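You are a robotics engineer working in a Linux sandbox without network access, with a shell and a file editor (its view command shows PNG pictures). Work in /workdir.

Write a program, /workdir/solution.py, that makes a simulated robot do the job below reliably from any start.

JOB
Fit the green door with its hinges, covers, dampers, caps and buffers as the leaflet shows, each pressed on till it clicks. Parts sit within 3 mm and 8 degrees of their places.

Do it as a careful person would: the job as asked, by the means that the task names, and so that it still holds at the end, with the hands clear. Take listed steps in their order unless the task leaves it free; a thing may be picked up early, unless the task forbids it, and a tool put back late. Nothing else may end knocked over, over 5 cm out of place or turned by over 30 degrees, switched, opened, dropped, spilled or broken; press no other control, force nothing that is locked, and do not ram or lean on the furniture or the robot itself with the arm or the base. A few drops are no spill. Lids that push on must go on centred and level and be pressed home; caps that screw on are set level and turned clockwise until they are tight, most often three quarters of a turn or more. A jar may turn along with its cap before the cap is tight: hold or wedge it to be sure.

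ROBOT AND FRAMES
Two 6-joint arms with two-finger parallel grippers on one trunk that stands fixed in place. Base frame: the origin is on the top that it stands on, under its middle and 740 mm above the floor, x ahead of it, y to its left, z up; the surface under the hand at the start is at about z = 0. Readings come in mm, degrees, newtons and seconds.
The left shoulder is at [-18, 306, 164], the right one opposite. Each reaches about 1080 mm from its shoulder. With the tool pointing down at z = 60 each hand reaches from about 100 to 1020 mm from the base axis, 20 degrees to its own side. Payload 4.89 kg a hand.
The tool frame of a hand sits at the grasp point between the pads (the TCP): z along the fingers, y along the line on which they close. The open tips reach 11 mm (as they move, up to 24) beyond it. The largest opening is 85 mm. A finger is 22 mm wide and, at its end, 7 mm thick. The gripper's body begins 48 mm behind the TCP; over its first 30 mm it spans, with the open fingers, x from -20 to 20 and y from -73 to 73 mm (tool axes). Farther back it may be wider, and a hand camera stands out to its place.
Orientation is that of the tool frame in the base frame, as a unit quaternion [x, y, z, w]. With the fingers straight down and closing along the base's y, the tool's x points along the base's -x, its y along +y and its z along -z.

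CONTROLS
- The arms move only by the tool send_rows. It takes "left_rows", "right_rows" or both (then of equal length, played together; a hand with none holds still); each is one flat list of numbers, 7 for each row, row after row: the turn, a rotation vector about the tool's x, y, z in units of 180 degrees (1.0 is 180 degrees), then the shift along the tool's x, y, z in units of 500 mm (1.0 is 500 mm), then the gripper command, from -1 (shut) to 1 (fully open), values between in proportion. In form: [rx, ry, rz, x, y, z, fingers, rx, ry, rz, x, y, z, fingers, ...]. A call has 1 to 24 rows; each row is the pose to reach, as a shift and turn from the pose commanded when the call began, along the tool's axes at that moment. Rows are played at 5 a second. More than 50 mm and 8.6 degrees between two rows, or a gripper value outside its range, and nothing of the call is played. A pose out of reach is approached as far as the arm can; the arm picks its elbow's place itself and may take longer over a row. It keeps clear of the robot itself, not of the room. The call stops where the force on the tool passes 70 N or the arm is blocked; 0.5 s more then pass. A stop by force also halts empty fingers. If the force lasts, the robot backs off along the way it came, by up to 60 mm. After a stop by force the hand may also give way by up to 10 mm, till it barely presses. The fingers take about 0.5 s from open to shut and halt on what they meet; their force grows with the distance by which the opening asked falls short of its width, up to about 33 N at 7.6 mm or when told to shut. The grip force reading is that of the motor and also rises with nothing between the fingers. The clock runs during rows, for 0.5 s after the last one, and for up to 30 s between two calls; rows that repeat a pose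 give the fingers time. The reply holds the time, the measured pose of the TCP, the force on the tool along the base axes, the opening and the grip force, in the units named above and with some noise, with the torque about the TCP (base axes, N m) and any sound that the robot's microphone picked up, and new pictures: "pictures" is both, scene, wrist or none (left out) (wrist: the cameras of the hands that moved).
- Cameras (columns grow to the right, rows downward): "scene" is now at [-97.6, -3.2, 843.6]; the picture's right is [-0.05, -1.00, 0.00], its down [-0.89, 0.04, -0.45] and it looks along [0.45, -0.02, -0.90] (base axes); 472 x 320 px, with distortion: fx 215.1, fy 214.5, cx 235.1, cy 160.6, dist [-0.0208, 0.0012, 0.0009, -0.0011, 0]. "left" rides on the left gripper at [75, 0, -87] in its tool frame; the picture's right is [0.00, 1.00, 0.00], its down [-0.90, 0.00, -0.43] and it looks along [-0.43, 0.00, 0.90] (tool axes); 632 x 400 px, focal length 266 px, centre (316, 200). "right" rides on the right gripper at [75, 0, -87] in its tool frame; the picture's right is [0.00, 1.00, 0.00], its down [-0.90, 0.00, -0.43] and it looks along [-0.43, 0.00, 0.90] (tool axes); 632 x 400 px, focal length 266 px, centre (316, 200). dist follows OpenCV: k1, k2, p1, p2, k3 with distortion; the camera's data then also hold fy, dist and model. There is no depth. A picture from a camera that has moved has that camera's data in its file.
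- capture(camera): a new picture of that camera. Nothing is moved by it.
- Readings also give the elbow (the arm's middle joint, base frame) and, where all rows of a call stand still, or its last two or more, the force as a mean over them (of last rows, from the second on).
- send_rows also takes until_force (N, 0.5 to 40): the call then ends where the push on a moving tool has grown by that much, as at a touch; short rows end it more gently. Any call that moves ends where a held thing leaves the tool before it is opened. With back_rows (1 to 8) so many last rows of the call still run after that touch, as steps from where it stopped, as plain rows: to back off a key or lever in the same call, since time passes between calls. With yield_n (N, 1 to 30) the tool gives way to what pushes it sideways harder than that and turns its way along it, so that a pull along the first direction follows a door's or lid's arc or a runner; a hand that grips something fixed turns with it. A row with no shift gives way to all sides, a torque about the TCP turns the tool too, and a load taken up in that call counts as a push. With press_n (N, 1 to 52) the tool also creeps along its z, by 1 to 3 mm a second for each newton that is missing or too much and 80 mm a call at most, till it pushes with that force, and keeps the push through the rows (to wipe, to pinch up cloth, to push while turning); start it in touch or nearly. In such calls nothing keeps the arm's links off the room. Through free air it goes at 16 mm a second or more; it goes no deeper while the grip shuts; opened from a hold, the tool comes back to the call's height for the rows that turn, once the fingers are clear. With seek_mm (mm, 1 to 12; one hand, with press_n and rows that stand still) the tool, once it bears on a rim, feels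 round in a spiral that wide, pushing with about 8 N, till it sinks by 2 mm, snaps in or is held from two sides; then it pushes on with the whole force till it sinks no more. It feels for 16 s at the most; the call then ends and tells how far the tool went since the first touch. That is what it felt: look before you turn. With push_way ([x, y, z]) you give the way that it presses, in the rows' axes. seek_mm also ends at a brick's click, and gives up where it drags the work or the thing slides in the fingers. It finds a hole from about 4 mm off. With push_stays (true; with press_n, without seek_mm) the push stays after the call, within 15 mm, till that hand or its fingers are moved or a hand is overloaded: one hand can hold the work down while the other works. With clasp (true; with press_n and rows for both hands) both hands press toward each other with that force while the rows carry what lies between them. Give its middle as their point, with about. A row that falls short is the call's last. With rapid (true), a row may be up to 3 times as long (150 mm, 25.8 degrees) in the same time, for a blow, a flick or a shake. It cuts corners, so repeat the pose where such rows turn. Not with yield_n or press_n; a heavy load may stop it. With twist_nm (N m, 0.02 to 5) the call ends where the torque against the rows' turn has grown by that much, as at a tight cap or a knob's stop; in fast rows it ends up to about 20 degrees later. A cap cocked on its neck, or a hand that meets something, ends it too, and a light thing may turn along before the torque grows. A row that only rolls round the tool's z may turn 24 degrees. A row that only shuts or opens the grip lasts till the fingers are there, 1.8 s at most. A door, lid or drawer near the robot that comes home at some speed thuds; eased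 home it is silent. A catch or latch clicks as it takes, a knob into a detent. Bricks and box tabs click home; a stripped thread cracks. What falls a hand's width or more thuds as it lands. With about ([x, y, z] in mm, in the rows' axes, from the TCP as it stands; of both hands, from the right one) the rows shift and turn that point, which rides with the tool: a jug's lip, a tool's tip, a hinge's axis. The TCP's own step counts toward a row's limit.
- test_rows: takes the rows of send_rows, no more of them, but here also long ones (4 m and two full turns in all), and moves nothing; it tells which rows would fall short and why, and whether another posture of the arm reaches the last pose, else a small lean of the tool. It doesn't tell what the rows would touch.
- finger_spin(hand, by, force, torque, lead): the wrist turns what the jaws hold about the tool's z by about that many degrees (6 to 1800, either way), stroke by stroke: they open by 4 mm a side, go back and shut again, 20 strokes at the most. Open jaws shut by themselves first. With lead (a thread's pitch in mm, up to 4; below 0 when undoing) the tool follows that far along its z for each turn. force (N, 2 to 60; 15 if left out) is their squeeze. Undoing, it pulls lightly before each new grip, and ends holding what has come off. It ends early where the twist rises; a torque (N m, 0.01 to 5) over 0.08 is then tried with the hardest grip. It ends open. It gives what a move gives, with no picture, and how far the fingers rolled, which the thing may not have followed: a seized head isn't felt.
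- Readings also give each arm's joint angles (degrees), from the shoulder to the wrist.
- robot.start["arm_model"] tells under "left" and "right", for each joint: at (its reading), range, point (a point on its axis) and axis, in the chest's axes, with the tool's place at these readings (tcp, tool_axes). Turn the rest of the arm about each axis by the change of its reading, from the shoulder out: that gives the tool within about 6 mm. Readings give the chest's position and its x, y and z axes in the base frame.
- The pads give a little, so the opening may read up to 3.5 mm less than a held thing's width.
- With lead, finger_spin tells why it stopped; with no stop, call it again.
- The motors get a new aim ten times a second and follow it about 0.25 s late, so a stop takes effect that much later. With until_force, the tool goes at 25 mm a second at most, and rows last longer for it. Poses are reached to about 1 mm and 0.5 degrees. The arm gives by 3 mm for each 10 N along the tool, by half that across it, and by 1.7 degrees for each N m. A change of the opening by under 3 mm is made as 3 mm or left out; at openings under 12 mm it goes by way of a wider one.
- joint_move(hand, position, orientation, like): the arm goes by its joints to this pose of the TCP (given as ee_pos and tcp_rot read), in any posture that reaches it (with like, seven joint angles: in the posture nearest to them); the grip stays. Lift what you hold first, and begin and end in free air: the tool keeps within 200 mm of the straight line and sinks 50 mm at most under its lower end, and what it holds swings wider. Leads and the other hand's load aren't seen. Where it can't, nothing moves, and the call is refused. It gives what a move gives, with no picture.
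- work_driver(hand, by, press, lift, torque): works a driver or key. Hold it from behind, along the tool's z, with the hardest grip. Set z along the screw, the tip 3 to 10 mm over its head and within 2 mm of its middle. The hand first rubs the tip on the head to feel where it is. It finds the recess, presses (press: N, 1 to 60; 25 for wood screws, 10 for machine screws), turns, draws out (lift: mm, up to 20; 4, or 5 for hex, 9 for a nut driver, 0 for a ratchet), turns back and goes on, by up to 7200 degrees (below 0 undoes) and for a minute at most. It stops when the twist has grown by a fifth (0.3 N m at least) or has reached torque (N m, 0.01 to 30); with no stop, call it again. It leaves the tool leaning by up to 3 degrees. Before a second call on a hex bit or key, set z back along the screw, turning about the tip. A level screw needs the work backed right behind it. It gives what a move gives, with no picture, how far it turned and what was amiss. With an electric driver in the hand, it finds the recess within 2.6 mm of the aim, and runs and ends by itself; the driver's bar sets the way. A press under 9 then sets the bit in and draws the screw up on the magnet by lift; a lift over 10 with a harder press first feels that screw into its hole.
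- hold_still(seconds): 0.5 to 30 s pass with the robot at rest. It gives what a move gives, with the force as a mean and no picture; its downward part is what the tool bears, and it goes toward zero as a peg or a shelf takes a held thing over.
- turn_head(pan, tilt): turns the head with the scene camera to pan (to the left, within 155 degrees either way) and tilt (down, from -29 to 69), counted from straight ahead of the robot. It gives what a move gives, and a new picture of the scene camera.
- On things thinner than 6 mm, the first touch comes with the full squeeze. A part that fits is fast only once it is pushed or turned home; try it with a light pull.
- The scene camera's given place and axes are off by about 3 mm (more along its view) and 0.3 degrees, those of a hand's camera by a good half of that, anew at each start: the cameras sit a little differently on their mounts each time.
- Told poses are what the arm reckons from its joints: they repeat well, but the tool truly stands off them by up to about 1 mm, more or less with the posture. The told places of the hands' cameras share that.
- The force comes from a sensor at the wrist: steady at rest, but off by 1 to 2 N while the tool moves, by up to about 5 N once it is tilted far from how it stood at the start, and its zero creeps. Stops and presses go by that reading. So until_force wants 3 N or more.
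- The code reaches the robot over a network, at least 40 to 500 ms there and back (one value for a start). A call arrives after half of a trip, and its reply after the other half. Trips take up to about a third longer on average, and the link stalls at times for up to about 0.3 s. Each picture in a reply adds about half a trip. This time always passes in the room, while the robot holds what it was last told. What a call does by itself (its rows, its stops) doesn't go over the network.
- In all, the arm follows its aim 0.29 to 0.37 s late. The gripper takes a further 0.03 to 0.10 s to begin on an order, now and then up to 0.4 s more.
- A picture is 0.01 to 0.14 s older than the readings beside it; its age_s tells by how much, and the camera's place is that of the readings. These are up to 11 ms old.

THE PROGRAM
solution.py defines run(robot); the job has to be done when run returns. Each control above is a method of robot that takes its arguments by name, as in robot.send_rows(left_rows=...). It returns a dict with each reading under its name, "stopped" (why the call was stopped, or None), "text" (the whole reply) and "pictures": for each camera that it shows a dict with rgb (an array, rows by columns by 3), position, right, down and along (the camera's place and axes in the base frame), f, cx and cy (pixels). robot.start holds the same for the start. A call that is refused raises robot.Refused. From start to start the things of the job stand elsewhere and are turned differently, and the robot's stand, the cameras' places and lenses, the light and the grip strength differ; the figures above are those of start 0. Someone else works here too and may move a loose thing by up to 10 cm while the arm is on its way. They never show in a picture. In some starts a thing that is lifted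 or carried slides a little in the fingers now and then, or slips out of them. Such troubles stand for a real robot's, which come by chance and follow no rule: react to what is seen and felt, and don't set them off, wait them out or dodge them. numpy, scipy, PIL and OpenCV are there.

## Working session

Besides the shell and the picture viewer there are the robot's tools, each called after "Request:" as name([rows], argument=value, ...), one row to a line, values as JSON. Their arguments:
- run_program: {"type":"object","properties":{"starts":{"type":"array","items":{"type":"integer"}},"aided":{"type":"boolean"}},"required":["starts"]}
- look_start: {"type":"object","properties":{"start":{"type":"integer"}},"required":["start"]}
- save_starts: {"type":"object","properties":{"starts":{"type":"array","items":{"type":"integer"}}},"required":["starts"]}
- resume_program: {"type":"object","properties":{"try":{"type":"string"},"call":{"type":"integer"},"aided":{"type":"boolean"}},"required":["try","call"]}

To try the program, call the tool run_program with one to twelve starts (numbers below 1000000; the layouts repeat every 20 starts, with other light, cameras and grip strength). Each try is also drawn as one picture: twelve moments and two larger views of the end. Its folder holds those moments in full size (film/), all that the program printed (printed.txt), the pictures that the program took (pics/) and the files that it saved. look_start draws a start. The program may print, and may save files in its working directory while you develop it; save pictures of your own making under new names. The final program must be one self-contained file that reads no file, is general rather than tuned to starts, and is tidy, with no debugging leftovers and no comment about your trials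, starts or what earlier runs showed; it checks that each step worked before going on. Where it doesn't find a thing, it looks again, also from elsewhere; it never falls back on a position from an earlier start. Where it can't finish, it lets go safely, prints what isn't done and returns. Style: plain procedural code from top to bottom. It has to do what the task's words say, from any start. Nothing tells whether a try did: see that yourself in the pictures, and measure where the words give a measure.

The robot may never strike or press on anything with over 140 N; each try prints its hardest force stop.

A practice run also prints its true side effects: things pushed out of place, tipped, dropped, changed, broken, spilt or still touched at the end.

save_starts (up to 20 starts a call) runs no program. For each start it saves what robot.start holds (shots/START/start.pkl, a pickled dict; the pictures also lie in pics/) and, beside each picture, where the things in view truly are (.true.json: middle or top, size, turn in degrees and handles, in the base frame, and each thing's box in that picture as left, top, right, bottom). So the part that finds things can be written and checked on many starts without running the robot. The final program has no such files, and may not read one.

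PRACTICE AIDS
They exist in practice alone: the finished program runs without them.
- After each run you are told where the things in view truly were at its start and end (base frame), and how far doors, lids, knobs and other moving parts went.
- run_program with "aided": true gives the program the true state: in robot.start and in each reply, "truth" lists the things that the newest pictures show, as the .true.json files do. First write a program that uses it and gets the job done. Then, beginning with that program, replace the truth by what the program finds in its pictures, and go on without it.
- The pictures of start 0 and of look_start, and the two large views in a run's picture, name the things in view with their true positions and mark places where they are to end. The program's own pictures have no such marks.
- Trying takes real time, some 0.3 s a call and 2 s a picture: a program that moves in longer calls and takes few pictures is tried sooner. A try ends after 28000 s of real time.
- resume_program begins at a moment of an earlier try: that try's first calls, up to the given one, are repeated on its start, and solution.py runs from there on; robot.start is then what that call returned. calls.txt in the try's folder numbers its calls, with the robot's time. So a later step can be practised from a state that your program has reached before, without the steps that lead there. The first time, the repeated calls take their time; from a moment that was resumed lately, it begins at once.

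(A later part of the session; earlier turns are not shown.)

```bash
cd /workdir; cat src/d_see.py src/e_look.py
```

```text
# ---------------------------------------------------------------- pictures

def make_view(camera, picture):
    """A picture with its camera, and the parts of the robot that may stand in its way."""
    told = shift(*picture["position"])
    u, _, v = np.linalg.svd(np.array([picture["right"], picture["down"], picture["along"]]).T)
    told[:3, :3] = u @ v
    focal = np.array([picture["f"], picture.get("fy", picture["f"])])
    centre = np.array([picture["cx"], picture["cy"]]) - 0.5
    rgb = np.ascontiguousarray(picture["rgb"])
    if picture.get("dist") is not None:
        lens = np.array([[focal[0], 0, centre[0]], [0, focal[1], centre[1]], [0, 0, 1]])
        rgb = cv2.undistort(rgb, lens, np.array(picture["dist"], float))
    boxes, balls = [HEAD_POST[:3]], []
    for hand in HANDS:
        boxes.append(tool_pose(hand) @ gripper_boxes(opening(hand))[:11 if hand == camera else None])
        middles, radii = standing_balls(hand)
        balls.append(np.c_[middles, radii][:np.sum(LINK_OF < (3 if hand == camera else 5))])
    for hand in HANDS:
        if W.load[hand] is not None:
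            boxes.append(tool_pose(hand) @ W.load[hand].in_hand @ MODELS[W.load[hand].kind].boxes)
    return SimpleNamespace(camera=camera, bare=np.concatenate(boxes[:3]), told=told, focal=focal, centre=centre, rgb=rgb,
                           image=cv2.GaussianBlur(rgb.astype(np.float32), (0, 0), 0.6),
                           boxes=np.concatenate(boxes), balls=np.concatenate(balls),
                           tool=tool_pose(camera) if camera in HANDS else None)


def take_view(camera):
    return make_view(camera, note(W.robot.capture(camera=camera))["pictures"][camera])


def camera_pose(view):
    return W.rise @ view.told @ W.mount[view.camera]


def project(view, points):
    """Pixels of the points, and the points in the camera's frame."""
    C = camera_pose(view)
    local = (points - C[:3, 3]) @ C[:3, :3]
    return local[..., :2] / np.maximum(local[..., 2:], 1) * view.focal + view.centre, local


def in_sight(view, points, boxes=NO_BOXES, border=4):
    pixels, local = project(view, points)
    size = np.array(view.rgb.shape[1::-1])
    seen = (local[:, Z] > 20) & (pixels > border).all(1) & (pixels < size - border).all(1)
    eye = camera_pose(view)[:3, 3]
    seen[seen] = ~behind_boxes(points[seen], eye, np.concatenate([view.boxes, boxes]))
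    rays, middles = points[seen] - eye, view.balls[:, :3] - eye
    length = norm(rays, axis=1)[:, None]
    along = rays @ middles.T / length
    nearest = along.clip(0, length)
    seen[seen] = ((middles ** 2).sum(1) - nearest * (2 * along - nearest) > view.balls[:, 3] ** 2).all(1)
    return seen


def sample(image, pixels):
    grid = np.asarray(pixels, np.float32).reshape(len(pixels), -1, 2)
    values = cv2.remap(image, grid, None, cv2.INTER_LINEAR, borderMode=cv2.BORDER_REPLICATE)
    return values.reshape(pixels.shape[:-1] + image.shape[2:])


def tints(image):
    """How much redder than green, and how much greener than blue, each pixel is."""
    logs = np.log(image + 8)
    return logs[..., 0] - logs[..., 1], logs[..., 1] - logs[..., 2]


def above(value, limit, width):
    return np.clip((value - limit) / width + 0.5, 0, 1)


def wood(image):
    red, yellow = tints(image)
    return above(red, 0.07, 0.05) * above(yellow, 0.27, 0.1)


def green(image):
    red, yellow = tints(image)
    return above(-red, 0.1, 0.05) * above(yellow, 0.1, 0.08)


def ground_grid(frame, half_x, half_y, cell):
    x, y = np.meshgrid(np.arange(-half_x, half_x + 1, cell), np.arange(-half_y, half_y + 1, cell))
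    return put(frame, np.dstack([x, y, 0 * x]))


def from_above(view, grid, image=None):
    """What a view shows at the points of a grid, and which of them it sees."""
    sparse = grid[::4, ::4]
    seen = in_sight(view, sparse.reshape(-1, 3)).reshape(sparse.shape[:2]).astype(np.uint8)
    seen = cv2.resize(cv2.erode(seen, np.ones((2, 2))), grid.shape[1::-1], interpolation=cv2.INTER_NEAREST)
    return sample(view.image if image is None else image, project(view, grid)[0]), seen


def find_rectangle(views, evidence, height, size, headings, cell=5):
    """Where a rectangle of that size takes in the most evidence, and what share of it is seen filled."""
    area = shift(380, 0, height)
    grid = ground_grid(area, 450, 750, cell)
    total, weights = 0, 0.05
    for view in views:
        image, seen = from_above(view, grid)
        weight = seen * (1.0 if view.camera in HANDS else 0.3)
        total, weights = total + weight * evidence(image), weights + weight
    votes = (total / weights).astype(np.float32)
    best = (-np.inf, None)
    for degrees in headings:
        kernel = np.zeros((size[0] // cell + 25,) * 2, np.float32)
        outline = put(turn(Z, degrees), CUBE * (size[0] / 2, size[1] / 2, 0))[:, :2] / cell + len(kernel) // 2
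        cv2.fillConvexPoly(kernel, cv2.convexHull(np.round(outline * 16).astype(np.int32)), 1, shift=4)
        scores = cv2.filter2D(votes, -1, kernel / kernel.sum(), borderType=cv2.BORDER_CONSTANT)
        if scores.max() > best[0]:
            best = scores.max(), shift(*grid[scores > scores.max() - 0.002].mean(0)) @ turn(Z, degrees)
    return best[1], best[0]


def rough_board(views):
    """The board, which lies across in front of the robot."""
    pose, share = find_rectangle(views, lambda image: 2 * wood(image) + 1.1 * green(image) - 1,
                                 BOARD_TOP, (800, 300), np.arange(-96, -83, 2))
    return shift(0, 0, -BOARD_TOP) @ pose if share > 0.04 else None


def rough_door(views):
    """The door, up to half a turn."""
    pose, share = find_rectangle(views, lambda image: 2 * green(image) - 1,
                                 STRIP_TOP + DOOR_THICKNESS, (360, 190), range(0, 180, 2))
    return pose if share > 0.1 else None


# ---------------------------------------------------------------- fitting shapes to pictures

def edges_seen(model, pose, view, boxes=NO_BOXES, quick=False):
    """The model's edge points that a view sees, as (index, point in the model, whether on the outline).

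    With `quick`, only every third point is taken, and only the shape itself hides any.
    """
    eye = put(inv(pose), camera_pose(view)[:3, 3])
    rays = eye - model.at
    front1, front2 = (rays * model.n1).sum(1) > 0, (rays * model.n2).sum(1) > 0
    k = np.flatnonzero(np.where(model.style == SMOOTH, front1 != front2, front1 | front2))[::3 if quick else 1]
    out, outline = (model.n1 + model.n2)[k], (front1 != front2)[k]
    seen = np.ones(len(k), bool)
    for s in model.solids if len(model.solids) > 1 else ():
        a, b = (model.at[k] + 0.05 * out) @ s.planes[:, :3].T + s.planes[:, 3], s.planes @ (*eye, 1)
        cut = a / (a - b + 1e-12)
        seen &= np.where(a > b, cut, 0).max(1) >= np.where(a <= b, cut, 1).min(1).clip(None, 1)
    if quick:
        return k[seen], model.at[k][seen], outline[seen]
    across = np.cross(model.along[k], rays[k])
    across *= np.sign((across * out).sum(1))[:, None]
    points = model.at[k] + model.rounding[k] * (unit(np.where(outline[:, None], across, out)) - out)
    seen[seen] = in_sight(view, put(pose, points[seen] + 0.8 * out[seen]), boxes)
    return k[seen], points[seen], outline[seen]


def edge_lines(model, pose, view, edges):
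    """Where the edge points fall in the picture, and the way along the edge and across it, out of a spot."""
    k, points, _ = edges
    pixels, local = project(view, put(pose, points))
    along = unit(project(view, put(pose, points + 0.1 * model.along[k]))[0] - pixels)
    return pixels, along, along[:, ::-1] * (-1, 1), local


def edge_offsets(model, pose, view, edges, reach):
    """How far off each edge is in the picture, how clear it is, and how it moves with its point.

    On the outline a change of tint is preferred, which a shadow does not make.
    """
    k, _, outline = edges
    pixels, along, across, local = edge_lines(model, pose, view, edges)
    steps = np.arange(-reach - 2, reach + 2.1, 0.5)
    lines = pixels[:, None] + steps[:, None] * across[:, None]
    profile = sum(sample(view.image, lines + side * along[:, None]) for side in (-1, 0, 1)) / 3
    change, level, steps = profile[:, 3:-1] - profile[:, 1:-3], profile[:, 2:-2].mean(2), steps[3:-3]
    grey = change.mean(2)
    strength = np.sqrt(grey ** 2 + 3 * ((change - grey[..., None]) ** 2).sum(2))
    strength = np.where(model.style[k, None] == SPOT, np.maximum(grey, 0), strength)
    contrast = (strength / (level + 20))[:, 1:-1]
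    trust = 0.07 + outline[:, None] * np.hypot(*(tint[:, 6:] - tint[:, :-6] for tint in tints(profile))).clip(0.03, 0.2)
    trust /= trust.max(1, keepdims=True)
    peaks = (strength[:, 1:-1] >= strength[:, :-2]) & (strength[:, 1:-1] > strength[:, 2:])
    merit = peaks * trust * np.minimum(contrast, 0.25) * np.exp(-0.5 * (steps / (0.6 * reach)) ** 2)
    i, j = np.arange(len(pixels)), merit.argmax(1)
    a, b, c = strength[i, j], strength[i, j + 1], strength[i, j + 2]
    offset = steps[j] + 0.5 * np.clip(0.5 * (a - c) / (a - 2 * b + c - 1e-6), -0.5, 0.5)
    clear = np.clip((contrast[i, j] - 0.015) / 0.08, 0, 1) * np.sqrt(trust[i, j]) * (merit.max(1) > 0)
    slope = np.c_[across, -(across * local[:, :2]).sum(1) / local[:, Z]] * view.focal[0] / local[:, 2:]
    return offset, clear, slope, local


def nudge(step):
    """The small move for a step of a fit: a shift, and a turn as the way of a point 20 mm out."""
    return shift(*step[:3]) @ spin(np.degrees(step[3:] / 20))


FINE = (3, 2.5, 2, 1.5, 1.5)
COARSE = (6, 5, 4, 3) + FINE


def fit(model, pose, views, reaches=COARSE, boxes=NO_BOXES, hold=None, axes=None, calibrate=False):
    """Move a shape till its edges lie on those of the pictures.

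    `hold` is (pose, stiffness): springs that draw the shape's six freedoms to that pose, along its own axes or
    those of the pose `axes`.
    With `calibrate` the hand cameras are shifted on their mounts too. Gives the pose and a score of 0 to 1.
    """
    size, centre = 18 if calibrate else 6, shift(*model.middle)
    for count, reach in enumerate(reaches):
        if count % 3 == 0:
            seen = [(view, edges_seen(model, pose, view, boxes)) for view in views]
            seen = [(view, edges) for view, edges in seen if len(edges[0]) > 8]
        if not seen:
            return pose, 0.0
        slopes, offsets, clears, ranks = [], [], [], []
        for view, edges in seen:
            offset, clear, slope, local = edge_offsets(model, pose, view, edges, reach)
            own = slope @ camera_pose(view)[:3, :3].T @ pose[:3, :3]
            rows = np.zeros((len(offset), size))
            rows[:, :6] = np.c_[own, np.cross(edges[1] - model.middle, own) / 20]
            if calibrate:
                first = 6 + 6 * HANDS.index(view.camera)
                rows[:, first:first + 6] = -np.c_[slope, np.cross(local, slope) / 20]
            slopes.append(rows)
            offsets.append(offset)
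            clears.append(clear)
            ranks.append(np.where(edges[2], 1, np.array([0.5, 0.5, 2, 1])[model.style[edges[0]].astype(int)]))
        slope, offset, clear, rank = (np.concatenate(a) for a in (slopes, offsets, clears, ranks))
        springs, slack = np.diag(np.r_[np.zeros(6), np.tile(np.repeat((0.3, 150), 3), 2)][:size]), np.zeros(size)
        if hold is not None:
            away = inv(pose @ centre) @ hold[0] @ centre
            ways = np.kron(np.eye(2), np.eye(3) if axes is None else pose[:3, :3].T @ axes[:3, :3])
            springs[:6, :6] = (ways * hold[1]) @ ways.T
            slack[:6] = np.r_[away[:3, 3], 20 * np.radians(rotation_vector(away))]
        for first, hand in zip(range(6, size, 6), HANDS):
            slack[first:first + 6] = -np.r_[W.mount[hand][:3, 3], 20 * np.radians(rotation_vector(W.mount[hand]))]
        step = np.zeros(size)
        for _ in range(4):
            weight = clear * rank / (1 + ((offset - slope @ step) / (0.25 * reach)) ** 2)
            step = np.linalg.solve((slope.T * weight) @ slope + springs + 0.3 * np.eye(size),
                                   slope.T @ (weight * offset) + springs @ slack)
        pose = pose @ centre @ nudge(step[:6]) @ inv(centre)
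        for first, hand in zip(range(6, size, 6), HANDS):
            W.mount[hand] = W.mount[hand] @ nudge(step[first:first + 6])
    match = clear * np.exp(-0.5 * ((offset - slope @ step) / 0.7) ** 2)
    return pose, float((rank * match).sum() / (rank.sum() + 10))
# ---------------------------------------------------------------- looking round

def view_pose(hand, target, distance, yaw, pitch=0.0, roll=0.0):
    """The tool pose that shows the target from that far, clear of the fingers; from above if it doesn't lean."""
    spot = put(W.camera[hand], distance * unit(np.array([0, -0.2, 1])))
    return shift(*target) @ turn(Z, yaw) @ turn(Y, pitch + 14) @ turn(X, roll) @ DOWN @ shift(*-spot)


LEANS = ((-14, 0), (-35, 0), (10, 0), (28, 0), (-14, 25), (-14, -25))


def look_at(hand, target, distance, earlier=(), spread=30, twist=0, leans=LEANS):
    """Take a picture of a place, if it can be `spread` degrees aside and `twist` round from the earlier views."""
    start, extra, boxes = posture(hand), hand_balls(opening(hand), W.load[hand]), scene_boxes()
    other = standing_balls(OTHER[hand]) if W.holder == OTHER[hand] else base_balls(OTHER[hand])
    sides = [camera_pose(view)[:3, 3] - target for view in earlier]
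    choices = []
    for yaw, lean, farther in itertools.product(range(0, 360, 20), leans, (1, 1.3)):
        pose = view_pose(hand, target, distance * farther, yaw, *lean)
        q = solve_arm(hand, pose)
        if q is not None:
            eye = put(pose, W.camera[hand][:3, 3])
            likeness = sum(max(0, spread - angle(side, eye - target)) for side in sides)
            likeness += sum(max(0, twist - angle(view.tool[:3, X], pose[:3, X])) for view in earlier) / 2
            cost = np.abs((q - start) * (1.5, 1, 1, 1, 1, 0.6)).max() + 8 * likeness + 300 * (farther - 1)
            choices.append((cost + 1.5 * norm(np.subtract(lean, leans[0])), q, eye))
    large = boxes[norm(boxes[:, :3, :3], axis=(1, 2)) > 60]
    clear = (q for _, q, eye in sorted(choices, key=lambda choice: choice[0])
             if not behind_boxes(np.array([target + 14 * UP]), eye, large)[0] and arm_gap(hand, q, extra, boxes, other) > 14)
    for q in itertools.islice(clear, 3):
        with contextlib.suppress(Setback):
            travel(hand, q)
            return take_view(hand)
    raise NoView(f"the {hand} hand can't get a view of {np.round(target)}")


def near_hand(point):
    return "left" if point[Y] > W.board[Y, 3] else "right"


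def lookers(point):
    """The hands whose cameras may be sent to a point, the nearer one first."""
    return [hand for hand in (near_hand(point), OTHER[near_hand(point)]) if W.load[hand] is None]


def look_round(hands, target, distance, count, spread=35):
    """Pictures of a place from several sides, by the first of the hands that can take them."""
    views = []
    for hand in hands:
        with contextlib.suppress(NoView):
            while len(views) < count:
                views.append(look_at(hand, target, distance, views, spread))
    if not views:
        raise NoView(f"neither hand can get a view of {np.round(target)}")
    return views


def glance(hand, pose):
    """A picture from higher up and aside, with the hand turned as it is at that pose."""
    extra, boxes = hand_balls(opening(hand), W.load[hand]), scene_boxes()
    for x, y, up in (-60, 0, 70), (-35, 0, 60), (0, 45, 50), (0, -45, 50), (0, 0, 60):
        q = solve_arm(hand, shift(0, 0, up) @ pose @ shift(x, y, 0))
        if q is not None and arm_gap(hand, q, extra, boxes, standing_balls(OTHER[hand])) > 12:
            travel(hand, q)
            break
    return take_view(hand)


def survey(spots, distance=320):
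    """Look down at these places, given in the board's axes."""
    views = []
    for x, y in spots:
        target = put(W.board, (x, y, JIG_TOP))
        with contextlib.suppress(NoView):
            views.append(look_at(lookers(target)[0], target, distance, leans=((5, 0), (-14, 0), (20, 0))))
    return views


SURVEY = [(side * x, y) for side in (-1, 1)
          for x, y in ((20, 0), (210, 100), (400, 100), (400, -110), (210, -110), (300, 0))]


def sink(points, heights, tilt=None):
    """How a thing settles on what is at these heights under its points, given from its centre of weight.

    Gives its tilt toward x and y and its rise, and the heights that are left.
    """
    plane = points * (1, 1, 0) + UP
    move = linprog((0, 0, 1), -plane, heights, bounds=[(tilt and -tilt, tilt)] * 2 + [(None, None)]).x
    return move, heights + plane @ move


def door_bearing():
    """The points of the door's underside, in its own x and y, that rest on the board."""
    under = ground_grid(np.eye(4), 180, 95, 5).reshape(-1, 3)
    heights = clearances(put(W.door, under) * (1, 1, 0) + 30 * UP, W.board @ MODELS["board"].boxes)
    return under[sink(under, np.minimum(heights, 30))[1] < 0.25, :2]


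def settled(part, pose):
    """The pose in which a part would come to rest, if it were let go at that one."""
    model = MODELS[part.kind]
    ground = np.concatenate([ground_boxes()[:2], blinds(part)])
    for _ in range(3):
        centre, points = put(pose, model.boxes[0][:3, 3]), put(pose, np.concatenate([model.at, model.points]))
        (x, y, rise), _ = sink(points - centre, clearances(points, boxes_near(ground, centre, 70)), 0.07)
        pose = shift(*centre + rise * UP) @ spin(np.degrees((y, -x, 0))) @ shift(*-centre) @ pose
    return pose


def set_door(pose):
    W.door = pose
    for part in W.parts:
        if part.seat is not None:
            part.pose = pose @ part.seat


BOARD_SHADOW = 0.6                      # the shadow at its foot makes the board seem that much lower
FLAT = (0, 0, 0, 1e7, 1e7, 0)           # springs that keep a thing's tilt
LEVEL = (0, 0, 1e5, 1e7, 1e7, 0)        # and its height too


def find_board(views):
    rough = rough_board(views)
    level = shift(*W.board[:2, 3], 0) @ turn(Z, heading(W.board))
    door = NO_BOXES if W.door is None else W.door @ MODELS["door"].boxes
    fits = [fit(MODELS["board"], start, views, (9, 7) + COARSE, door, (start, LEVEL))
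            for start in (level, rough) if start is not None]
    W.board = max(fits, key=lambda found: found[1])[0]


def find_door(views):
    """Find the door anew in views from high up; tells whether it was found."""
    rough = rough_door(views)
    if rough is None:
        return False
    whole = assembly()
    fits = [fit(whole, rough @ turn(Z, a), views, (12, 9) + COARSE) for a in (0, 180)]
    pose, score = max(fits, key=lambda found: found[1])
    if score > 0.3:
        set_door(pose)
    return score > 0.3


def calibrate(views):
    """Learn from near views of the door how the hands' cameras truly sit."""
    for hand in HANDS[::-1]:
        cup = min((put(W.door, cup[:3, 3]) for cup in CUPS), key=lambda p: norm(p - W.shoulder[hand]))
        near = []
        for distance in 140, 140, 140, 200:
            near.append(look_at(hand, cup, distance, near, 40, 60))
        views = views + near
    door, score = fit(MODELS["door"], W.door, views, COARSE + COARSE, calibrate=True)
    board, _ = fit(MODELS["board"], W.board, views, COARSE, door @ MODELS["door"].boxes, (W.board, FLAT))
    W.board = shift(0, 0, -board[Z, 3]) @ board
    W.rise = shift(0, 0, -board[Z, 3] - BOARD_SHADOW)
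    set_door(W.rise @ door)
    return score


def track_door(views, seat=None):
    """Take the door's place from near views of it; it keeps its height and tilt unless it has plainly rocked."""
    whole, loose = assembly(), part_boxes(p for p in W.parts if p.seat is None)
    pose, score = fit(whole, W.door, views, (12, 9) + COARSE, loose, (W.door, LEVEL))
    rocked, better = fit(whole, pose, views, (9,) + COARSE, loose, (pose, (0, 0, 3, 30, 30, 0)))
    if better > score + (0.03 if len(views) > 1 else 0.1) and angle(rocked[:3, Z], pose[:3, Z]) > 0.5:
        pose, score = rocked, better
    if seat is not None:
        keep = np.add(LEVEL, (1, 1, 0, 0, 0, 300))
        pose, near = fit(assembly(seat[:3, 3], 75), pose, views, FINE, loose, (pose, keep))
        score = min(score, near + 0.1)
    if score < 0.4:
        W.door_known = False
        raise Setback("the door is not where it was")
    set_door(pose)
    return score


def search_door():
    """Look for the door from high up, then take its place from near by."""
    views = survey([(-60, 0), (60, 0), (0, -110)], 340)
    if not find_door(views):
        views += survey(SURVEY)
        find_board(views)
        if not find_door(views):
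            raise Setback("the door can't be found")
    for cup in CUPS:
        target = put(W.door, cup[:3, 3])
        views += look_round(lookers(target), target, 170, 2, 45)
    set_door(fit(assembly(), W.door, views, COARSE, part_boxes(p for p in W.parts if p.seat is None))[0])
    W.door_known = True


def refine(part, start, views, reaches=COARSE):
    """Fit a loose part to the views, at rest on the ground if that fits about as well: (pose, score)."""
    model = MODELS[part.kind]
    pose, score = fit(model, start, views, reaches, blinds(part))
    rest = settled(part, pose) if part.kind != "hinge" and score > 0.2 else None
    if rest is not None and differs(part.kind, rest, pose) < 7:
        rest, other = fit(model, rest, views, COARSE[1:], blinds(part), (rest, LEVEL), np.eye(4))
        if other > score - 0.12:
            pose, score = rest, other
    if part.kind == "buffer":
        x, y, _ = (-UP if abs(pose[Z, Z]) < 0.9 else start[:3, X]) @ pose[:3, :3]
        pose = pose @ turn(Z, math.degrees(math.atan2(y, x)))
    return pose, score


def inspect(part, hands=None):
    """Look closely at a loose part from two sides and take its pose from that; tells the views."""
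    def judge(start):
        pose, score = refine(part, start, views, (8, 6) + COARSE)
        expected = part.lying is not None and not part.misses and differs(part.kind, pose, part.pose) < 4
        return pose, max(merit(part.kind, pose, score, views, part), 0.85 * score * expected)

    target = middle_of(part)
    views = look_round(hands or lookers(target), target, 110 + MODELS[part.kind].radius, 2)
    pose, value = judge(part.pose)
    if value < 0.6 or part.kind != "hinge":
        other, _ = locate(part.kind, put(pose if value > 0.3 else part.pose, SEARCH[part.kind][0]), views, part)
        if other is not None:
            pose, value = max((pose, value), judge(other), key=lambda found: found[1])
    others = part_boxes(p for p in W.parts if p is not part)
    if value < 0.38 or box_gap(pose @ MODELS[part.kind].boxes, others) < -5:
        part.pose, part.near = None, target
        part.misses.append(target)
        raise Setback(f"a {part.kind} is not where it was thought to be")
    part.pose, part.misses = pose, []
    return views


def check_hand(hand, view):
    """See how the part sits between the fingers now.

    One camera can't tell a shift along its line of sight, so a part that has plainly moved is taken to have slid down.
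    """
    check_grip(hand)
    part, tool = W.load[hand], view.tool
    model, alone = MODELS[part.kind], SimpleNamespace(**{**vars(view), "boxes": view.bare})
    guess = tool @ part.in_hand
    middle = put(guess, model.middle)
    x, _, z = (middle - camera_pose(view)[:3, 3]) @ tool[:3, :3]
    sight = shift(*middle - tool[:3, 3]) @ tool @ turn(Y, math.degrees(math.atan2(x, z)))

    def fit_from(move, reaches, stiffness):
        start = sight @ move @ inv(sight) @ guess
        return fit(model, start, [alone], reaches, hold=(start, (stiffness, 10, 60, 1e4, 4 * stiffness, 1e4)), axes=sight)

    pose, score = fit_from(np.eye(4), COARSE[3:], 15)
    down, tries = -sight[Z, :3], []
    for across, degrees in itertools.product((-5, -2.5, 0, 2.5, 5, 8), (-12, 0, 12)):
        across *= np.sign(down[X])
        tries.append(fit_from(shift(across, 0, 0) @ turn(Y, degrees), COARSE[2:], 2))
    slid, better = max(tries, key=lambda found: found[1])
    if better > score + 0.1:
        pose, score = slid, better
    move = inv(sight) @ pose @ inv(guess) @ sight
    if move[X, 3] * np.sign(down[X]) > 1.8 and abs(down[X]) > 0.35:
        deeper = move[X, 3] * down[Z] / down[X]
        pose, score = fit_from(shift(0, 0, deeper - move[Z, 3]) @ move, FINE, 15)
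    part.in_hand = inv(tool) @ pose
    return score


def new_part(kind):
    return SimpleNamespace(kind=kind, pose=None, in_hand=None, seat=None, lying=None, near=None, misses=[],
                           presses=0, setbacks=0)


def middle_of(part):
    return put(part.pose, MODELS[part.kind].middle)


def spot_parts(kind, views, frame, half_x, half_y, count):
    """The likeliest poses of parts of that kind in an area, apart from those that are known."""
    boxes, found, sure = MODELS[kind].boxes, [], []
    misses = [point for part in W.parts if part.kind == kind for point in part.misses]
    for seed in find_seeds(kind, views, frame, half_x, half_y, 4 + 3 * count):
        taken = np.concatenate([part_boxes(W.parts)] + [pose @ boxes for pose in sure])
        if len(sure) < count and point_gaps(seed, taken).min(initial=99) > 6:
            pose, value = locate(kind, seed, views)
            if value > 0.28 and box_gap(pose @ boxes, taken) > -5:
                value *= 0.7 ** sum(norm(put(pose, MODELS[kind].middle) - point) < 15 for point in misses)
                found.append((pose, value))
                if value > 0.5:
                    sure.append(pose)
    poses = []
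    for pose, value in sorted(found, key=lambda f: -f[1]):
        if value > 0.28 and all(box_gap(pose @ boxes, other @ boxes) > -3 for other in poses):
            poses.append(pose)
    return poses[:count]


def find_parts(views):
    """Give a place to each part that has none, as far as these views show one."""
    for kind in "damper", "hinge", "cover", "cap", "buffer":
        lost = [p for p in W.parts if p.kind == kind and p.pose is None and p.in_hand is None]
        if lost:
            for part, pose in zip(lost, spot_parts(kind, views, W.board @ shift(0, -40, 0), 540, 290, len(lost))):
                part.pose = pose


def search_part(part):
    """Look for a part round where it was last, then all over, then all over from other places."""
    if part.near is not None and len(part.misses) < 3:
        target = np.r_[part.near[:2], JIG_TOP]
        with contextlib.suppress(NoView):
            views = look_round(lookers(target), target, 260, 4)
            part.pose = next(iter(spot_parts(part.kind, views, shift(*target[:2], 0), 180, 180, 1)), None)
    if part.pose is None:
        find_parts(survey(SURVEY))
    if part.pose is None:
        spots = [(side * x, y) for side in (-1, 1) for y, row in ((-250, (450, 280, 90)), (-60, (90, 280, 470)),
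                                                                  (150, (470, 280, 90))) for x in row]
        find_parts(survey(spots + W.random.uniform(-35, 35, (len(spots), 2)), 250))
    if part.pose is None:
        part.setbacks += 3
        raise Setback(f"a {part.kind} can't be found")
```

```bash
cd /workdir; cat src/f_plan.py
```

```text
# ---------------------------------------------------------------- planning

# The ways to take each kind: the axis along which the fingers close, the slab between the two faces,
# the area of a firm hold, the best place for its middle, and a cost.
GRIPS = {
    "hinge": [(Y, box(19, 83, -8, 8, 8.5, 21.5), 250, (31, 0, 15), 0)],
    "cover": [(Y, box(-11, 11, -34.5, 34.5, -4, 3.5), 110, (0, 0, 1), 0),
              (X, box(-11.5, 11.5, -34, 34, -2, 3.5), 90, (0, 0, 1), 2)],
    "damper": [(Y, box(-13, 13, -11.5, 11.5, -10, 10), 290, (0, 0, 3), 0),
               (X, box(-25, 14, -3, 3, 1.5, 7.5), 36, (-5.5, 0, 4.5), 12),
               (Z, box(-13, 13, -11, 11, -10.5, 10.5), 330, (0, 0, 0), 14)],
    "cap": [(Y, box(-14.5, 14.5, -11.2, 11.2, -6, 5.5), 180, (0, 0, 1), 0),
            (X, box(-15, 15, -11, 11, 0, 5.5), 110, (0, 0, 3), 8),
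            (Z, box(-14.5, 14.5, -11, 11, -6, 6), 330, (0, 0, 0), 14)],
    "buffer": [(Y, box(-0.5, 0.5, -7, 7, 0, 9), 7.5, (0, 0, 4.5), 0),
               (Y, box(-0.5, 0.5, -3.8, 3.8, -9, 0), 5.5, (0, 0, -5.5), 0),
               (Z, box(-3.2, 3.2, -3.2, 3.2, -9, 9), 36, (0, 0, 0), 6)],
}
# Where a fingertip presses each kind home, and with about what force it clicks.
PRESS_SPOTS = {"hinge": (-9, 0, 2), "cover": (-1, 0, 4), "damper": (0, 0, 10.5), "cap": (0, 0, 6), "buffer": (0, 0, 9)}
CLICK_FORCE = {"hinge": 22, "cover": 18, "damper": 16, "cap": 8, "buffer": 14}
# At which shifts along its seat each kind is pressed while it is still in the grip, till it clicks.
PRESS_SHIFTS = {"hinge": (), "cover": (0, -2.6, 2.6), "damper": (0, 2.6, -2.6), "cap": (0, 2.6, -2.6), "buffer": (0,)}
DOOR_WEIGHT, HOLD_FORCES = 7.0, (16, 26, 38, 50)
HOVER, BACK_OFF, HANDOVER_COST = 26.0, 45.0, 35.0


@functools.cache
def grasps(kind):
    """All grasps of a kind: tool poses in the part's frame, with widths, costs, families and fingertip corners."""
    found = []
    for number, (axis, slab, enough, aim, extra) in enumerate(GRIPS[kind]):
        half = np.diag(slab)[:3]
        across, width = np.eye(3)[axis], 2 * half[axis]
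        counts = [1 if k == axis else max(1, round(3 * half[k])) for k in range(3)]
        face = put(slab, list(itertools.product(*((2 * np.arange(n) + 1) / n - 1 for n in counts)))) - aim
        cell = 8 * half.prod() / width / len(face)
        tips = [(x, y * (width / 2 + 3), tip_reach(width)) for x in (-10.7, 10.7) for y in (-1, 1)]
        for degrees, offset in itertools.product(range(0, 360, 15), np.arange(-48, 55, 1.0 if kind == "buffer" else 3.0)):
            way = turn(axis, degrees)[:3, (axis + 1) % 3]
            side = np.cross(across, way)
            beside = face[np.abs(face @ side - offset) < 10.4]
            ahead = beside @ way
            for short in np.r_[-4:6:1.0, 6:17:2.0] if len(beside) else ():
                depth = ahead.max() - short
                held = (ahead < depth - 0.5) & (ahead > depth - 30)
                share = held.sum() * cell / enough
                for flip in (1, -1) if share > 0.45 else ():
                    T = shift(*(aim + offset * side + (depth - tip_reach(width)) * way))
                    T[:3, :3] = np.c_[flip * side, flip * across, way]
                    cost = (extra + 25 * max(0, 1 - share) + 0.25 * norm(beside[held].mean(0)) + 0.1 * abs(offset)
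                            + 2 * max(0, 3.5 - depth + ahead[held].mean()) + 0.05 * abs(short)
                            + 7 * (kind == "hinge" and T[X, X] > 0))
                    found.append((T, width, cost, hash((number, degrees, flip, round(offset / 6))), put(T, tips)))
    return SimpleNamespace(**dict(zip(("pose", "width", "cost", "family", "tips"), map(np.array, zip(*found)))))


@functools.cache
def own_cost(kind, k):
    """How near the fingers come, in a grasp, to those pieces of the part that they are not to touch."""
    g = grasps(kind)
    return 10 * shortfall(box_gap(g.pose[k] @ gripper_boxes(g.width[k] + 4), MODELS[kind].boxes, 3), 0.9, 1.9)


def shortfall(gap, least, wanted):
    """A cost from 0, at the wanted gap, to 1 at the least one, and endless below that."""
    return np.inf if gap < least else (max(0.0, wanted - gap) / (wanted - least)) ** 2


def boxes_near(boxes, point, distance):
    return boxes[point_gaps(point, boxes) < distance]


def swept_fingers(width, gape):
    """Boxes round the fingers as they come along the tool's z and shut from the gape to the width."""
    wide = gripper_boxes(gape)[:10]
    return np.concatenate([wide, gripper_boxes((width + gape) / 2)[:10:5], shift(0, 0, -15) @ wide, shift(0, 0, -35) @ wide])


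def room_cost(tool, width, gapes, boxes):
    """How tight it is for the gripper to come to a pose and to open or shut there; and the gape to use."""
    shut = tool @ gripper_boxes(width)
    tight = 12 * shortfall(min(box_gap(shut[:10], boxes, 3), box_gap(shut[10:], boxes, 9) - 6), 0.6, 2.0)
    best = np.inf, None
    for wider, cost in gapes if tight < np.inf else ():
        gape = min(width + wider, FULL_OPEN)
        gap = box_gap(tool @ swept_fingers(width, gape), boxes, 3)
        best = min(best, (cost + 12 * shortfall(gap, 0.4, 2.0), gape), key=lambda b: b[0])
        if best[0] < cost + 2:
            break
    return tight + best[0], best[1]


def reach_cost(hand, poses, boxes, other=None):
    """How awkward these tool poses are for an arm; endless if it can't take one of them."""
    postures = [solve_arm(hand, T) for T in poses]
    if any(q is None for q in postures) or np.ptp(postures, axis=0).max() > 45:
        return np.inf
    q = np.array(postures)
    gap = arm_gap(hand, q, hand_balls(0)[:6], boxes, other or base_balls(OTHER[hand]), hand_too=False).min()
    shoulder = ball_gap(*arm_balls(hand, q[0], hand_balls(0)[:6]), *base_balls(OTHER[hand], 9))
    limit = np.minimum(q - JOINT_LOW, JOINT_HIGH - q).min()
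    return 8 * shortfall(gap, 6, 30) + 4 * shortfall(limit, 1, 15) + min(60, 2 * max(0, 30 - shoulder))


def way_out(load, tool, boxes):
    """A free way for the hand with a part, as a shift: up, or more or less back along the tool."""
    load = np.concatenate([load, tool @ gripper_boxes(0)[10:]])
    higher = boxes[corners(boxes)[:, :, Z].max(1) > corners(load)[:, :, Z].min() + 14]
    start = min(box_gap(load, higher), 1) - 1.5
    for way in (UP, unit(UP - tool[:3, Z]), -tool[:3, Z], unit(2 * UP - 3 * tool[:3, Z] * (1, 1, 0))):
        if all(box_gap(shift(*way * far) @ load, higher, 3) > start for far in (6, 14, 24, 36, BACK_OFF)):
            return way * BACK_OFF
    return None


PICK_GAPES = ((20, 0), (12, 3), (7, 8), (4, 16))
RELEASE_GAPES = ((12, 0), (7, 2), (4, 6))


def lean_cost(tilt):
    return np.where(tilt < 64, tilt / 8 + (tilt / 22) ** 2, np.inf)


def arm_cost(hand, tool, boxes, kind, seat):
    """The cost of a hand's coming to a tool pose, and at a seat that of the other's holding the door."""
    way = [tool, shift(0, 0, BACK_OFF) @ tool, tool @ shift(0, 0, -BACK_OFF)]
    across = abs(tool[Y, 3] - W.board[Y, 3]) / 25 * (near_hand(tool[:3, 3]) != hand)
    cost = reach_cost(hand, way, boxes) + across
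    return cost if seat is None or cost == np.inf else cost + plan_hold(hand, way, kind, seat)[0]


def make_stop(kind, pose, seat, grasp, width, gapes, near):
    """What it takes to get the fingers to a part at a pose, and away again."""
    tool = pose @ grasp
    tight, gape = room_cost(tool, width, gapes, near)
    way = way_out(pose @ MODELS[kind].boxes, tool, near) if tight < np.inf else None
    return SimpleNamespace(cost=np.inf if way is None else tight, gape=gape, way=way, grasp=grasp, width=width,
                           pose=pose, seat=seat, lift=0 if seat is None else (inv(W.door @ seat) @ pose)[Z, 3])


def make_site(kind, pose, boxes, gapes, seat=None, extra=0.0):
    """A pose at which a part is to be taken or left, with a first guess at the cost of each grasp there."""
    g = grasps(kind)
    tilt = np.degrees(np.arccos(np.clip(-g.pose[:, :3, Z] @ pose[Z, :3], -1, 1)))
    guess = extra + lean_cost(tilt)
    gaps = point_gaps(put(pose, g.tips[guess < np.inf]), boxes_near(boxes, pose[:3, 3], 90)).min((1, 2), initial=9)
    guess[guess < np.inf] += np.where(gaps < 0.6, np.inf, 12 * (np.maximum(0, 2 - gaps) / 1.4) ** 2)
    return SimpleNamespace(kind=kind, pose=pose, seat=seat, gapes=gapes, guess=guess, boxes=boxes,
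                           near=boxes_near(boxes, pose[:3, 3], 230), arms={}, room={})


def site_cost(site, hand, k, limit):
    """The cost of a grasp at a site for a hand, or anything above the limit once that is passed."""
    g = grasps(site.kind)
    tool = site.pose @ g.pose[k]
    key = hand, *np.round(tool[:3, :3].ravel() * 8), *np.round(tool[:3, 3] / 20)
    if key not in site.arms:
        site.arms[key] = arm_cost(hand, tool, site.boxes, site.kind, site.seat)
    cost = site.guess[k] + site.arms[key]
    if cost >= limit or own_cost(site.kind, k) == np.inf:
        return np.inf
    if k not in site.room:
        site.room[k] = make_stop(site.kind, site.pose, site.seat, g.pose[k], g.width[k], site.gapes, site.near)
    return cost + site.room[k].cost + own_cost(site.kind, k) / 2


def stop_at(site, hand, k):
    return SimpleNamespace(hand=hand, **vars(site.room[k]))


def in_order(table):
    """The finite entries of a table, least first, as (value, row, column)."""
    rows, columns = np.nonzero(np.isfinite(table))
    order = np.argsort(table[rows, columns])
    return zip(table[rows, columns][order], rows[order], columns[order])


def plan_direct(pick, places):
    best, tries = SimpleNamespace(cost=np.inf), 0
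    own = grasps(pick.kind).cost
    for guess, j, k in in_order(np.array([own + pick.guess + place.guess for place in places])):
        tries += best.cost < np.inf
        if guess >= best.cost or tries > 600:
            break
        for hand in HANDS:
            cost = own[k] + site_cost(pick, hand, k, best.cost - own[k] - places[j].guess[k])
            if cost < best.cost:
                cost += site_cost(places[j], hand, k, best.cost - cost)
            if cost < best.cost:
                best = SimpleNamespace(cost=cost, pick=stop_at(pick, hand, k), place=stop_at(places[j], hand, k), meeting=None)
    return best


def good_stops(sites, hand, count):
    """The best grasps at these sites for a hand, no two of one family."""
    g, found = grasps(sites[0].kind), {}
    for _, j, k in in_order(np.array([g.cost + site.guess for site in sites])):
        if len(found) >= count:
            break
        old = found.get(g.family[k], (np.inf,))[0]
        cost = g.cost[k] + site_cost(sites[j], hand, k, old - g.cost[k])
        if cost < old:
            found[g.family[k]] = cost, stop_at(sites[j], hand, k)
    return list(found.values())


def plan_meeting(giver, taker, boxes):
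    """Where in the air a part is best passed from one grasp to the other: (cost, its pose)."""
    best = np.inf, None
    turns = Rotation.random(500, random_state=1).as_matrix()
    tilts = sum(np.degrees(np.arccos(-turns[:, Z] @ stop.grasp[:3, Z])) ** 2 for stop in (giver, taker)) / 1000
    for R, tilt in sorted(zip(turns, tilts), key=lambda t: t[1])[:200]:
        for place in (0, -60, 130), (0, 20, 150), (0, -40, 210):
            pose = shift(*put(W.board, place))
            pose[:3, :3], cost, balls = R, tilt + place[Z] / 60, None
            for stop in giver, taker:
                way = [pose @ stop.grasp @ shift(0, 0, -back) for back in (0, BACK_OFF)]
                cost += reach_cost(stop.hand, way, boxes, balls) if cost < best[0] else np.inf
                if cost < best[0] and balls is None:
                    balls = arm_balls(stop.hand, solve_arm(stop.hand, way[0]), hand_balls(0)[:0])
                if cost < best[0] and box_gap(way[0] @ gripper_boxes(50), boxes) < 20:
                    cost = np.inf
            if cost < best[0]:
                best = cost, pose
    return best


def plan_handover(pick, places, limit):
    """Take the part with one hand and pass it to the other, which gets a better hold of it."""
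    pairs, best = [], SimpleNamespace(cost=limit)
    for hand in HANDS:
        givers = good_stops([pick], hand, 60)
        for (a, giver), (b, taker) in itertools.product(givers, good_stops(places, OTHER[hand], 24) if givers else ()):
            pairs.append((HANDOVER_COST + a + b, giver, taker))
    meetings = 0
    for cost, giver, taker in sorted(pairs, key=lambda pair: pair[0]):
        if cost >= best.cost or meetings > (8 if best.cost < limit else 40):
            break
        for one, two, wider in (giver, taker, 10), (taker, giver, 14):
            moving = np.concatenate([swept_fingers(one.width, min(one.width + wider, FULL_OPEN)), gripper_boxes(one.width)])
            if cost < best.cost:
                cost += 8 * shortfall(box_gap(one.grasp @ moving, two.grasp @ gripper_boxes(two.width), 4), 1.4, 3.5)
        if cost < best.cost:
            meetings += 1
            more, pose = plan_meeting(giver, taker, pick.boxes)
            if cost + more < best.cost:
                best = SimpleNamespace(cost=cost + more, pick=giver, place=taker, meeting=pose)
    return best


def plan_carry(part, goals):
    """The best way to bring a part to one of the goals, each (pose, seat or None, cost); or None."""
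    boxes = scene_boxes(part)
    pick = make_site(part.kind, part.pose, boxes, PICK_GAPES)
    pick.guess += W.random.uniform(0, 3 * part.setbacks, len(pick.guess))
    places = [make_site(part.kind, pose, boxes, RELEASE_GAPES, seat, cost) for pose, seat, cost in goals]
    best = plan_direct(pick, places)
    if best.cost > HANDOVER_COST + 15:
        best = min(best, plan_handover(pick, places, best.cost), key=lambda plan: plan.cost)
    return best if best.cost < np.inf else None


def plan_leave(hand, goals):
    """At which of the goals a hand can best leave its part, held as it is, if need be from a little higher; or None."""
    part, boxes, best = W.load[hand], scene_boxes(), (np.inf, None)
    for goal, seat, extra in goals:
        for lift in (0, 3, 6, 12) if seat is None else (0, 1.5, 3):
            pose = shift(0, 0, lift) @ goal
            tool = pose @ inv(part.in_hand)
            cost = extra + 5 * lift + lean_cost(angle(tool[:3, Z], -UP))
            if cost < best[0]:
                stop = make_stop(part.kind, pose, seat, inv(part.in_hand), W.width[hand], RELEASE_GAPES,
                                 boxes_near(boxes, pose[:3, 3], 230))
                cost += stop.cost
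            if cost < best[0] and stop.lift < 6.6:
                cost += arm_cost(hand, tool, boxes, part.kind, seat)
                best = min(best, (cost, SimpleNamespace(hand=hand, **vars(stop))), key=lambda b: b[0])
    return best[1]


def seat_goals(kind):
    """The free seats for a kind. A buffer may be let go with its stem part way in."""
    lifts = ((0, 0), (3, 3), (5, 7)) if kind == "buffer" else ((0, 0),)
    return [(W.door @ seat @ twin @ shift(0, 0, lift), seat @ twin, cost) for seat in free_seats(kind)
            for twin in twins(kind)[::3 if kind == "buffer" else 1] for lift, cost in lifts]


def work_boxes():
    """The room that the work on the hinges needs beside the door."""
    return W.door @ np.array(CUPS) @ box(0, 90, -15, 15, -40, 40)


def rest_goals(part, lying, on_door):
    """Places with room all round to lay a part down: best upright, else on its side or as it was lying."""
    model, start = MODELS[part.kind], lying[:3, 3]
    things = np.concatenate([W.board @ SURROUNDINGS[1:], W.board @ BOARD_BOXES[1:], work_boxes(),
                             part_boxes(p for p in W.parts if p is not part)])
    grounds = [(W.board @ shift(0, 0, BOARD_TOP), 385 - model.radius, 135 - model.radius,
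                np.concatenate([things, W.door @ MODELS["door"].boxes])),
               (W.board @ shift(0, -215, 0), 300, 20, np.concatenate([things, W.door @ MODELS["door"].boxes, HEAD_POST]))]
    if on_door:
        grounds.append((W.door @ shift(0, -15, 0), 100, 20, things[point_gaps(W.door[:3, 3], things) > 26]))
    attitudes = [(turn(Y, 90 * (part.kind == "buffer")), 0), (shift(*-start) @ lying, 40)]
    if part.kind in ("damper", "cap") and lying[Z, Z] < -0.5:
        attitudes += [(turn(X, 90), 20), (turn(X, -90), 20)]
    spots = []
    for ground, half_x, half_y, boxes in grounds:
        points = ground_grid(ground, half_x, half_y, 20).reshape(-1, 3)
        room = point_gaps(points + 5 * UP, boxes).min(1) - model.radius
        reach = norm(np.abs(points[:, :2]) - SHOULDER[:2], axis=1)
        costs = (np.maximum(0, 55 - room) / 3 + np.maximum(0, 330 - reach) / 20 + norm(points - start, axis=1) / 50
                 + np.maximum(0, 230 - points[:, X]) / 10 + W.random.uniform(0, 2, len(points)))
        for _ in range(2):
            k = costs.argmin()
            if room[k] > 8:
                spots.append((costs[k], points[k], ground))
            costs[norm(points - points[k], axis=1) < 120] = np.inf
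    goals = []
    for cost, point, ground in sorted(spots, key=lambda spot: spot[0])[:3]:
        for (attitude, more), yaw in itertools.product(attitudes, np.arange(0, 360, 45) + W.random.uniform(0, 45)):
            pose = turn(Z, yaw) @ attitude @ shift(*-model.middle)
            pose = shift(*point - ground[:3, 3]) @ ground @ shift(0, 0, 0.5 - put(pose, model.points)[:, Z].min()) @ pose
            goals.append((pose, None, cost + more))
    return goals


def steadiness(kind, seat, holds, force):
    """How far inside its bearing the load on the door stays, when it is held at points and a part is pressed on."""
    if W.bearing is None or differs("door", W.bearing[0], W.door) > 2:
        points = door_bearing()
        W.bearing = W.door, ConvexHull(np.concatenate([points + c for c in circle(1, 4)])).equations
    spot = put(seat, PRESS_SPOTS[kind])[:2]
    loads = [(force * holds + push * spot) / (DOOR_WEIGHT + force + push) for push in (0, 1.2 * CLICK_FORCE[kind] + 3)]
    return -(np.array(loads) @ W.bearing[1][:, :2].T + W.bearing[1][:, 2]).max((0, 2))


def fingertip_pose(point, yaw, lean=0.0, toward=0.0):
    """The tool with its shut fingertips on a point; its top leans that much toward a heading."""
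    tilt = turn(Z, toward) @ turn(Y, lean) @ turn(Z, -toward)
    return shift(*point) @ tilt @ turn(Z, yaw) @ DOWN @ shift(0, 0, -tip_reach(0))


def plan_hold(worker, work_poses, kind, seat):
    """How the other hand is to hold the door while a part is pressed on: (cost, tool pose or None, force)."""
    if steadiness(kind, seat, np.zeros((1, 2)), 0)[0] > 14:
        return 0, None, 0
    hand, boxes, extra = OTHER[worker], scene_boxes(), hand_balls(0)
    middles, radii = arm_balls(worker, np.array([solve_arm(worker, T) for T in work_poses]), hand_balls(60))
    work = middles.reshape(-1, 3), np.tile(radii, len(work_poses))
    holds = ground_grid(np.eye(4), 160, 80, 20).reshape(-1, 3)
    margins = np.array([steadiness(kind, seat, holds[:, :2], force) for force in HOLD_FORCES])
    strains = np.where(margins < 3, np.inf, np.maximum(0, 28 - margins) / 3 + np.array(HOLD_FORCES)[:, None] / 12)
    points = put(W.door, holds)
    room = norm(points[:, None] - middles[0, -20:], axis=2).min(1)
    costs = strains.min(0) + np.maximum(0, 230 - room) / 25 + norm(points - W.shoulder[hand], axis=1) / 300
    holes = W.door @ np.concatenate([CUPS @ box(-18, 18, -18, 18, 0, 1), BUFFER_HOLES @ box(-1, 1, -1, 1, 0, 1)])
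    costs[(room < 70) | (point_gaps(points, np.concatenate([part_boxes(W.parts), holes])).min(1) < 26)] = np.inf
    best = np.inf, None, 0
    for _ in range(10):
        k = costs.argmin()
        if costs[k] + 0.5 >= best[0]:
            break
        away = np.degrees(np.arctan2(*(points[k] - middles[0, -20])[1::-1]))
        for lean, yaw in [(0, a) for a in range(0, 360, 45)] + list(itertools.product((15, 30), (90, 270))):
            cost = costs[k] + lean / 8
            pose = fingertip_pose(points[k], away + yaw, lean, away)
            q = solve_arm(hand, pose) if cost + 0.5 < best[0] else None
            if q is not None:
                cost += 6 * shortfall(ball_gap(*arm_balls(hand, q, extra), *work), 16, 50) + abs(q[5]) / 400
            if q is not None and cost < best[0]:
                cost += reach_cost(hand, [pose, shift(0, 0, 30) @ pose], boxes, base_balls(worker))
                if cost < best[0] and box_gap(shift(0, 0, 15) @ pose @ gripper_boxes(0), boxes) > 8:
                    best = cost, pose, HOLD_FORCES[strains[:, k].argmin()]
        costs[norm(points - points[k], axis=1) < 30] = np.inf
    return best


def plan_press(part, seat):
    """How a hand is to press on a part with its shut fingertips: (hand, tool pose at the touch), or None."""
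    boxes, best = scene_boxes(part), (np.inf, None)
    near = boxes_near(scene_boxes(), part.pose[:3, 3], 230)
    spot = put(part.pose, PRESS_SPOTS[part.kind])
    for hand, lean, yaw in itertools.product(HANDS, (0, 12, -12, 24, -24), range(0, 360, 15)):
        pose = W.door @ fingertip_pose(put(inv(W.door), spot), yaw, lean, yaw + 90)
        q = solve_arm(hand, pose)
        if q is not None and hand != W.holder:
            cost = abs(lean) / 2 + np.abs(q - posture(hand)).max() / 30 + norm(tool_pose(hand)[:3, 3] - spot) / 80
            if cost < best[0]:
                cost += 8 * shortfall(box_gap(shift(0, 0, 4 + abs(lean) / 8) @ pose @ gripper_boxes(0), near), 0.3, 3)
            if cost < best[0]:
                way = [pose, shift(0, 0, 25) @ pose]
                cost += reach_cost(hand, way, boxes, standing_balls(OTHER[hand]) if W.holder else None)
            if cost < best[0] and W.holder is None:
                cost += plan_hold(hand, way, part.kind, seat)[0]
            if cost < best[0]:
                best = cost, (hand, pose)
    return best[1]
```

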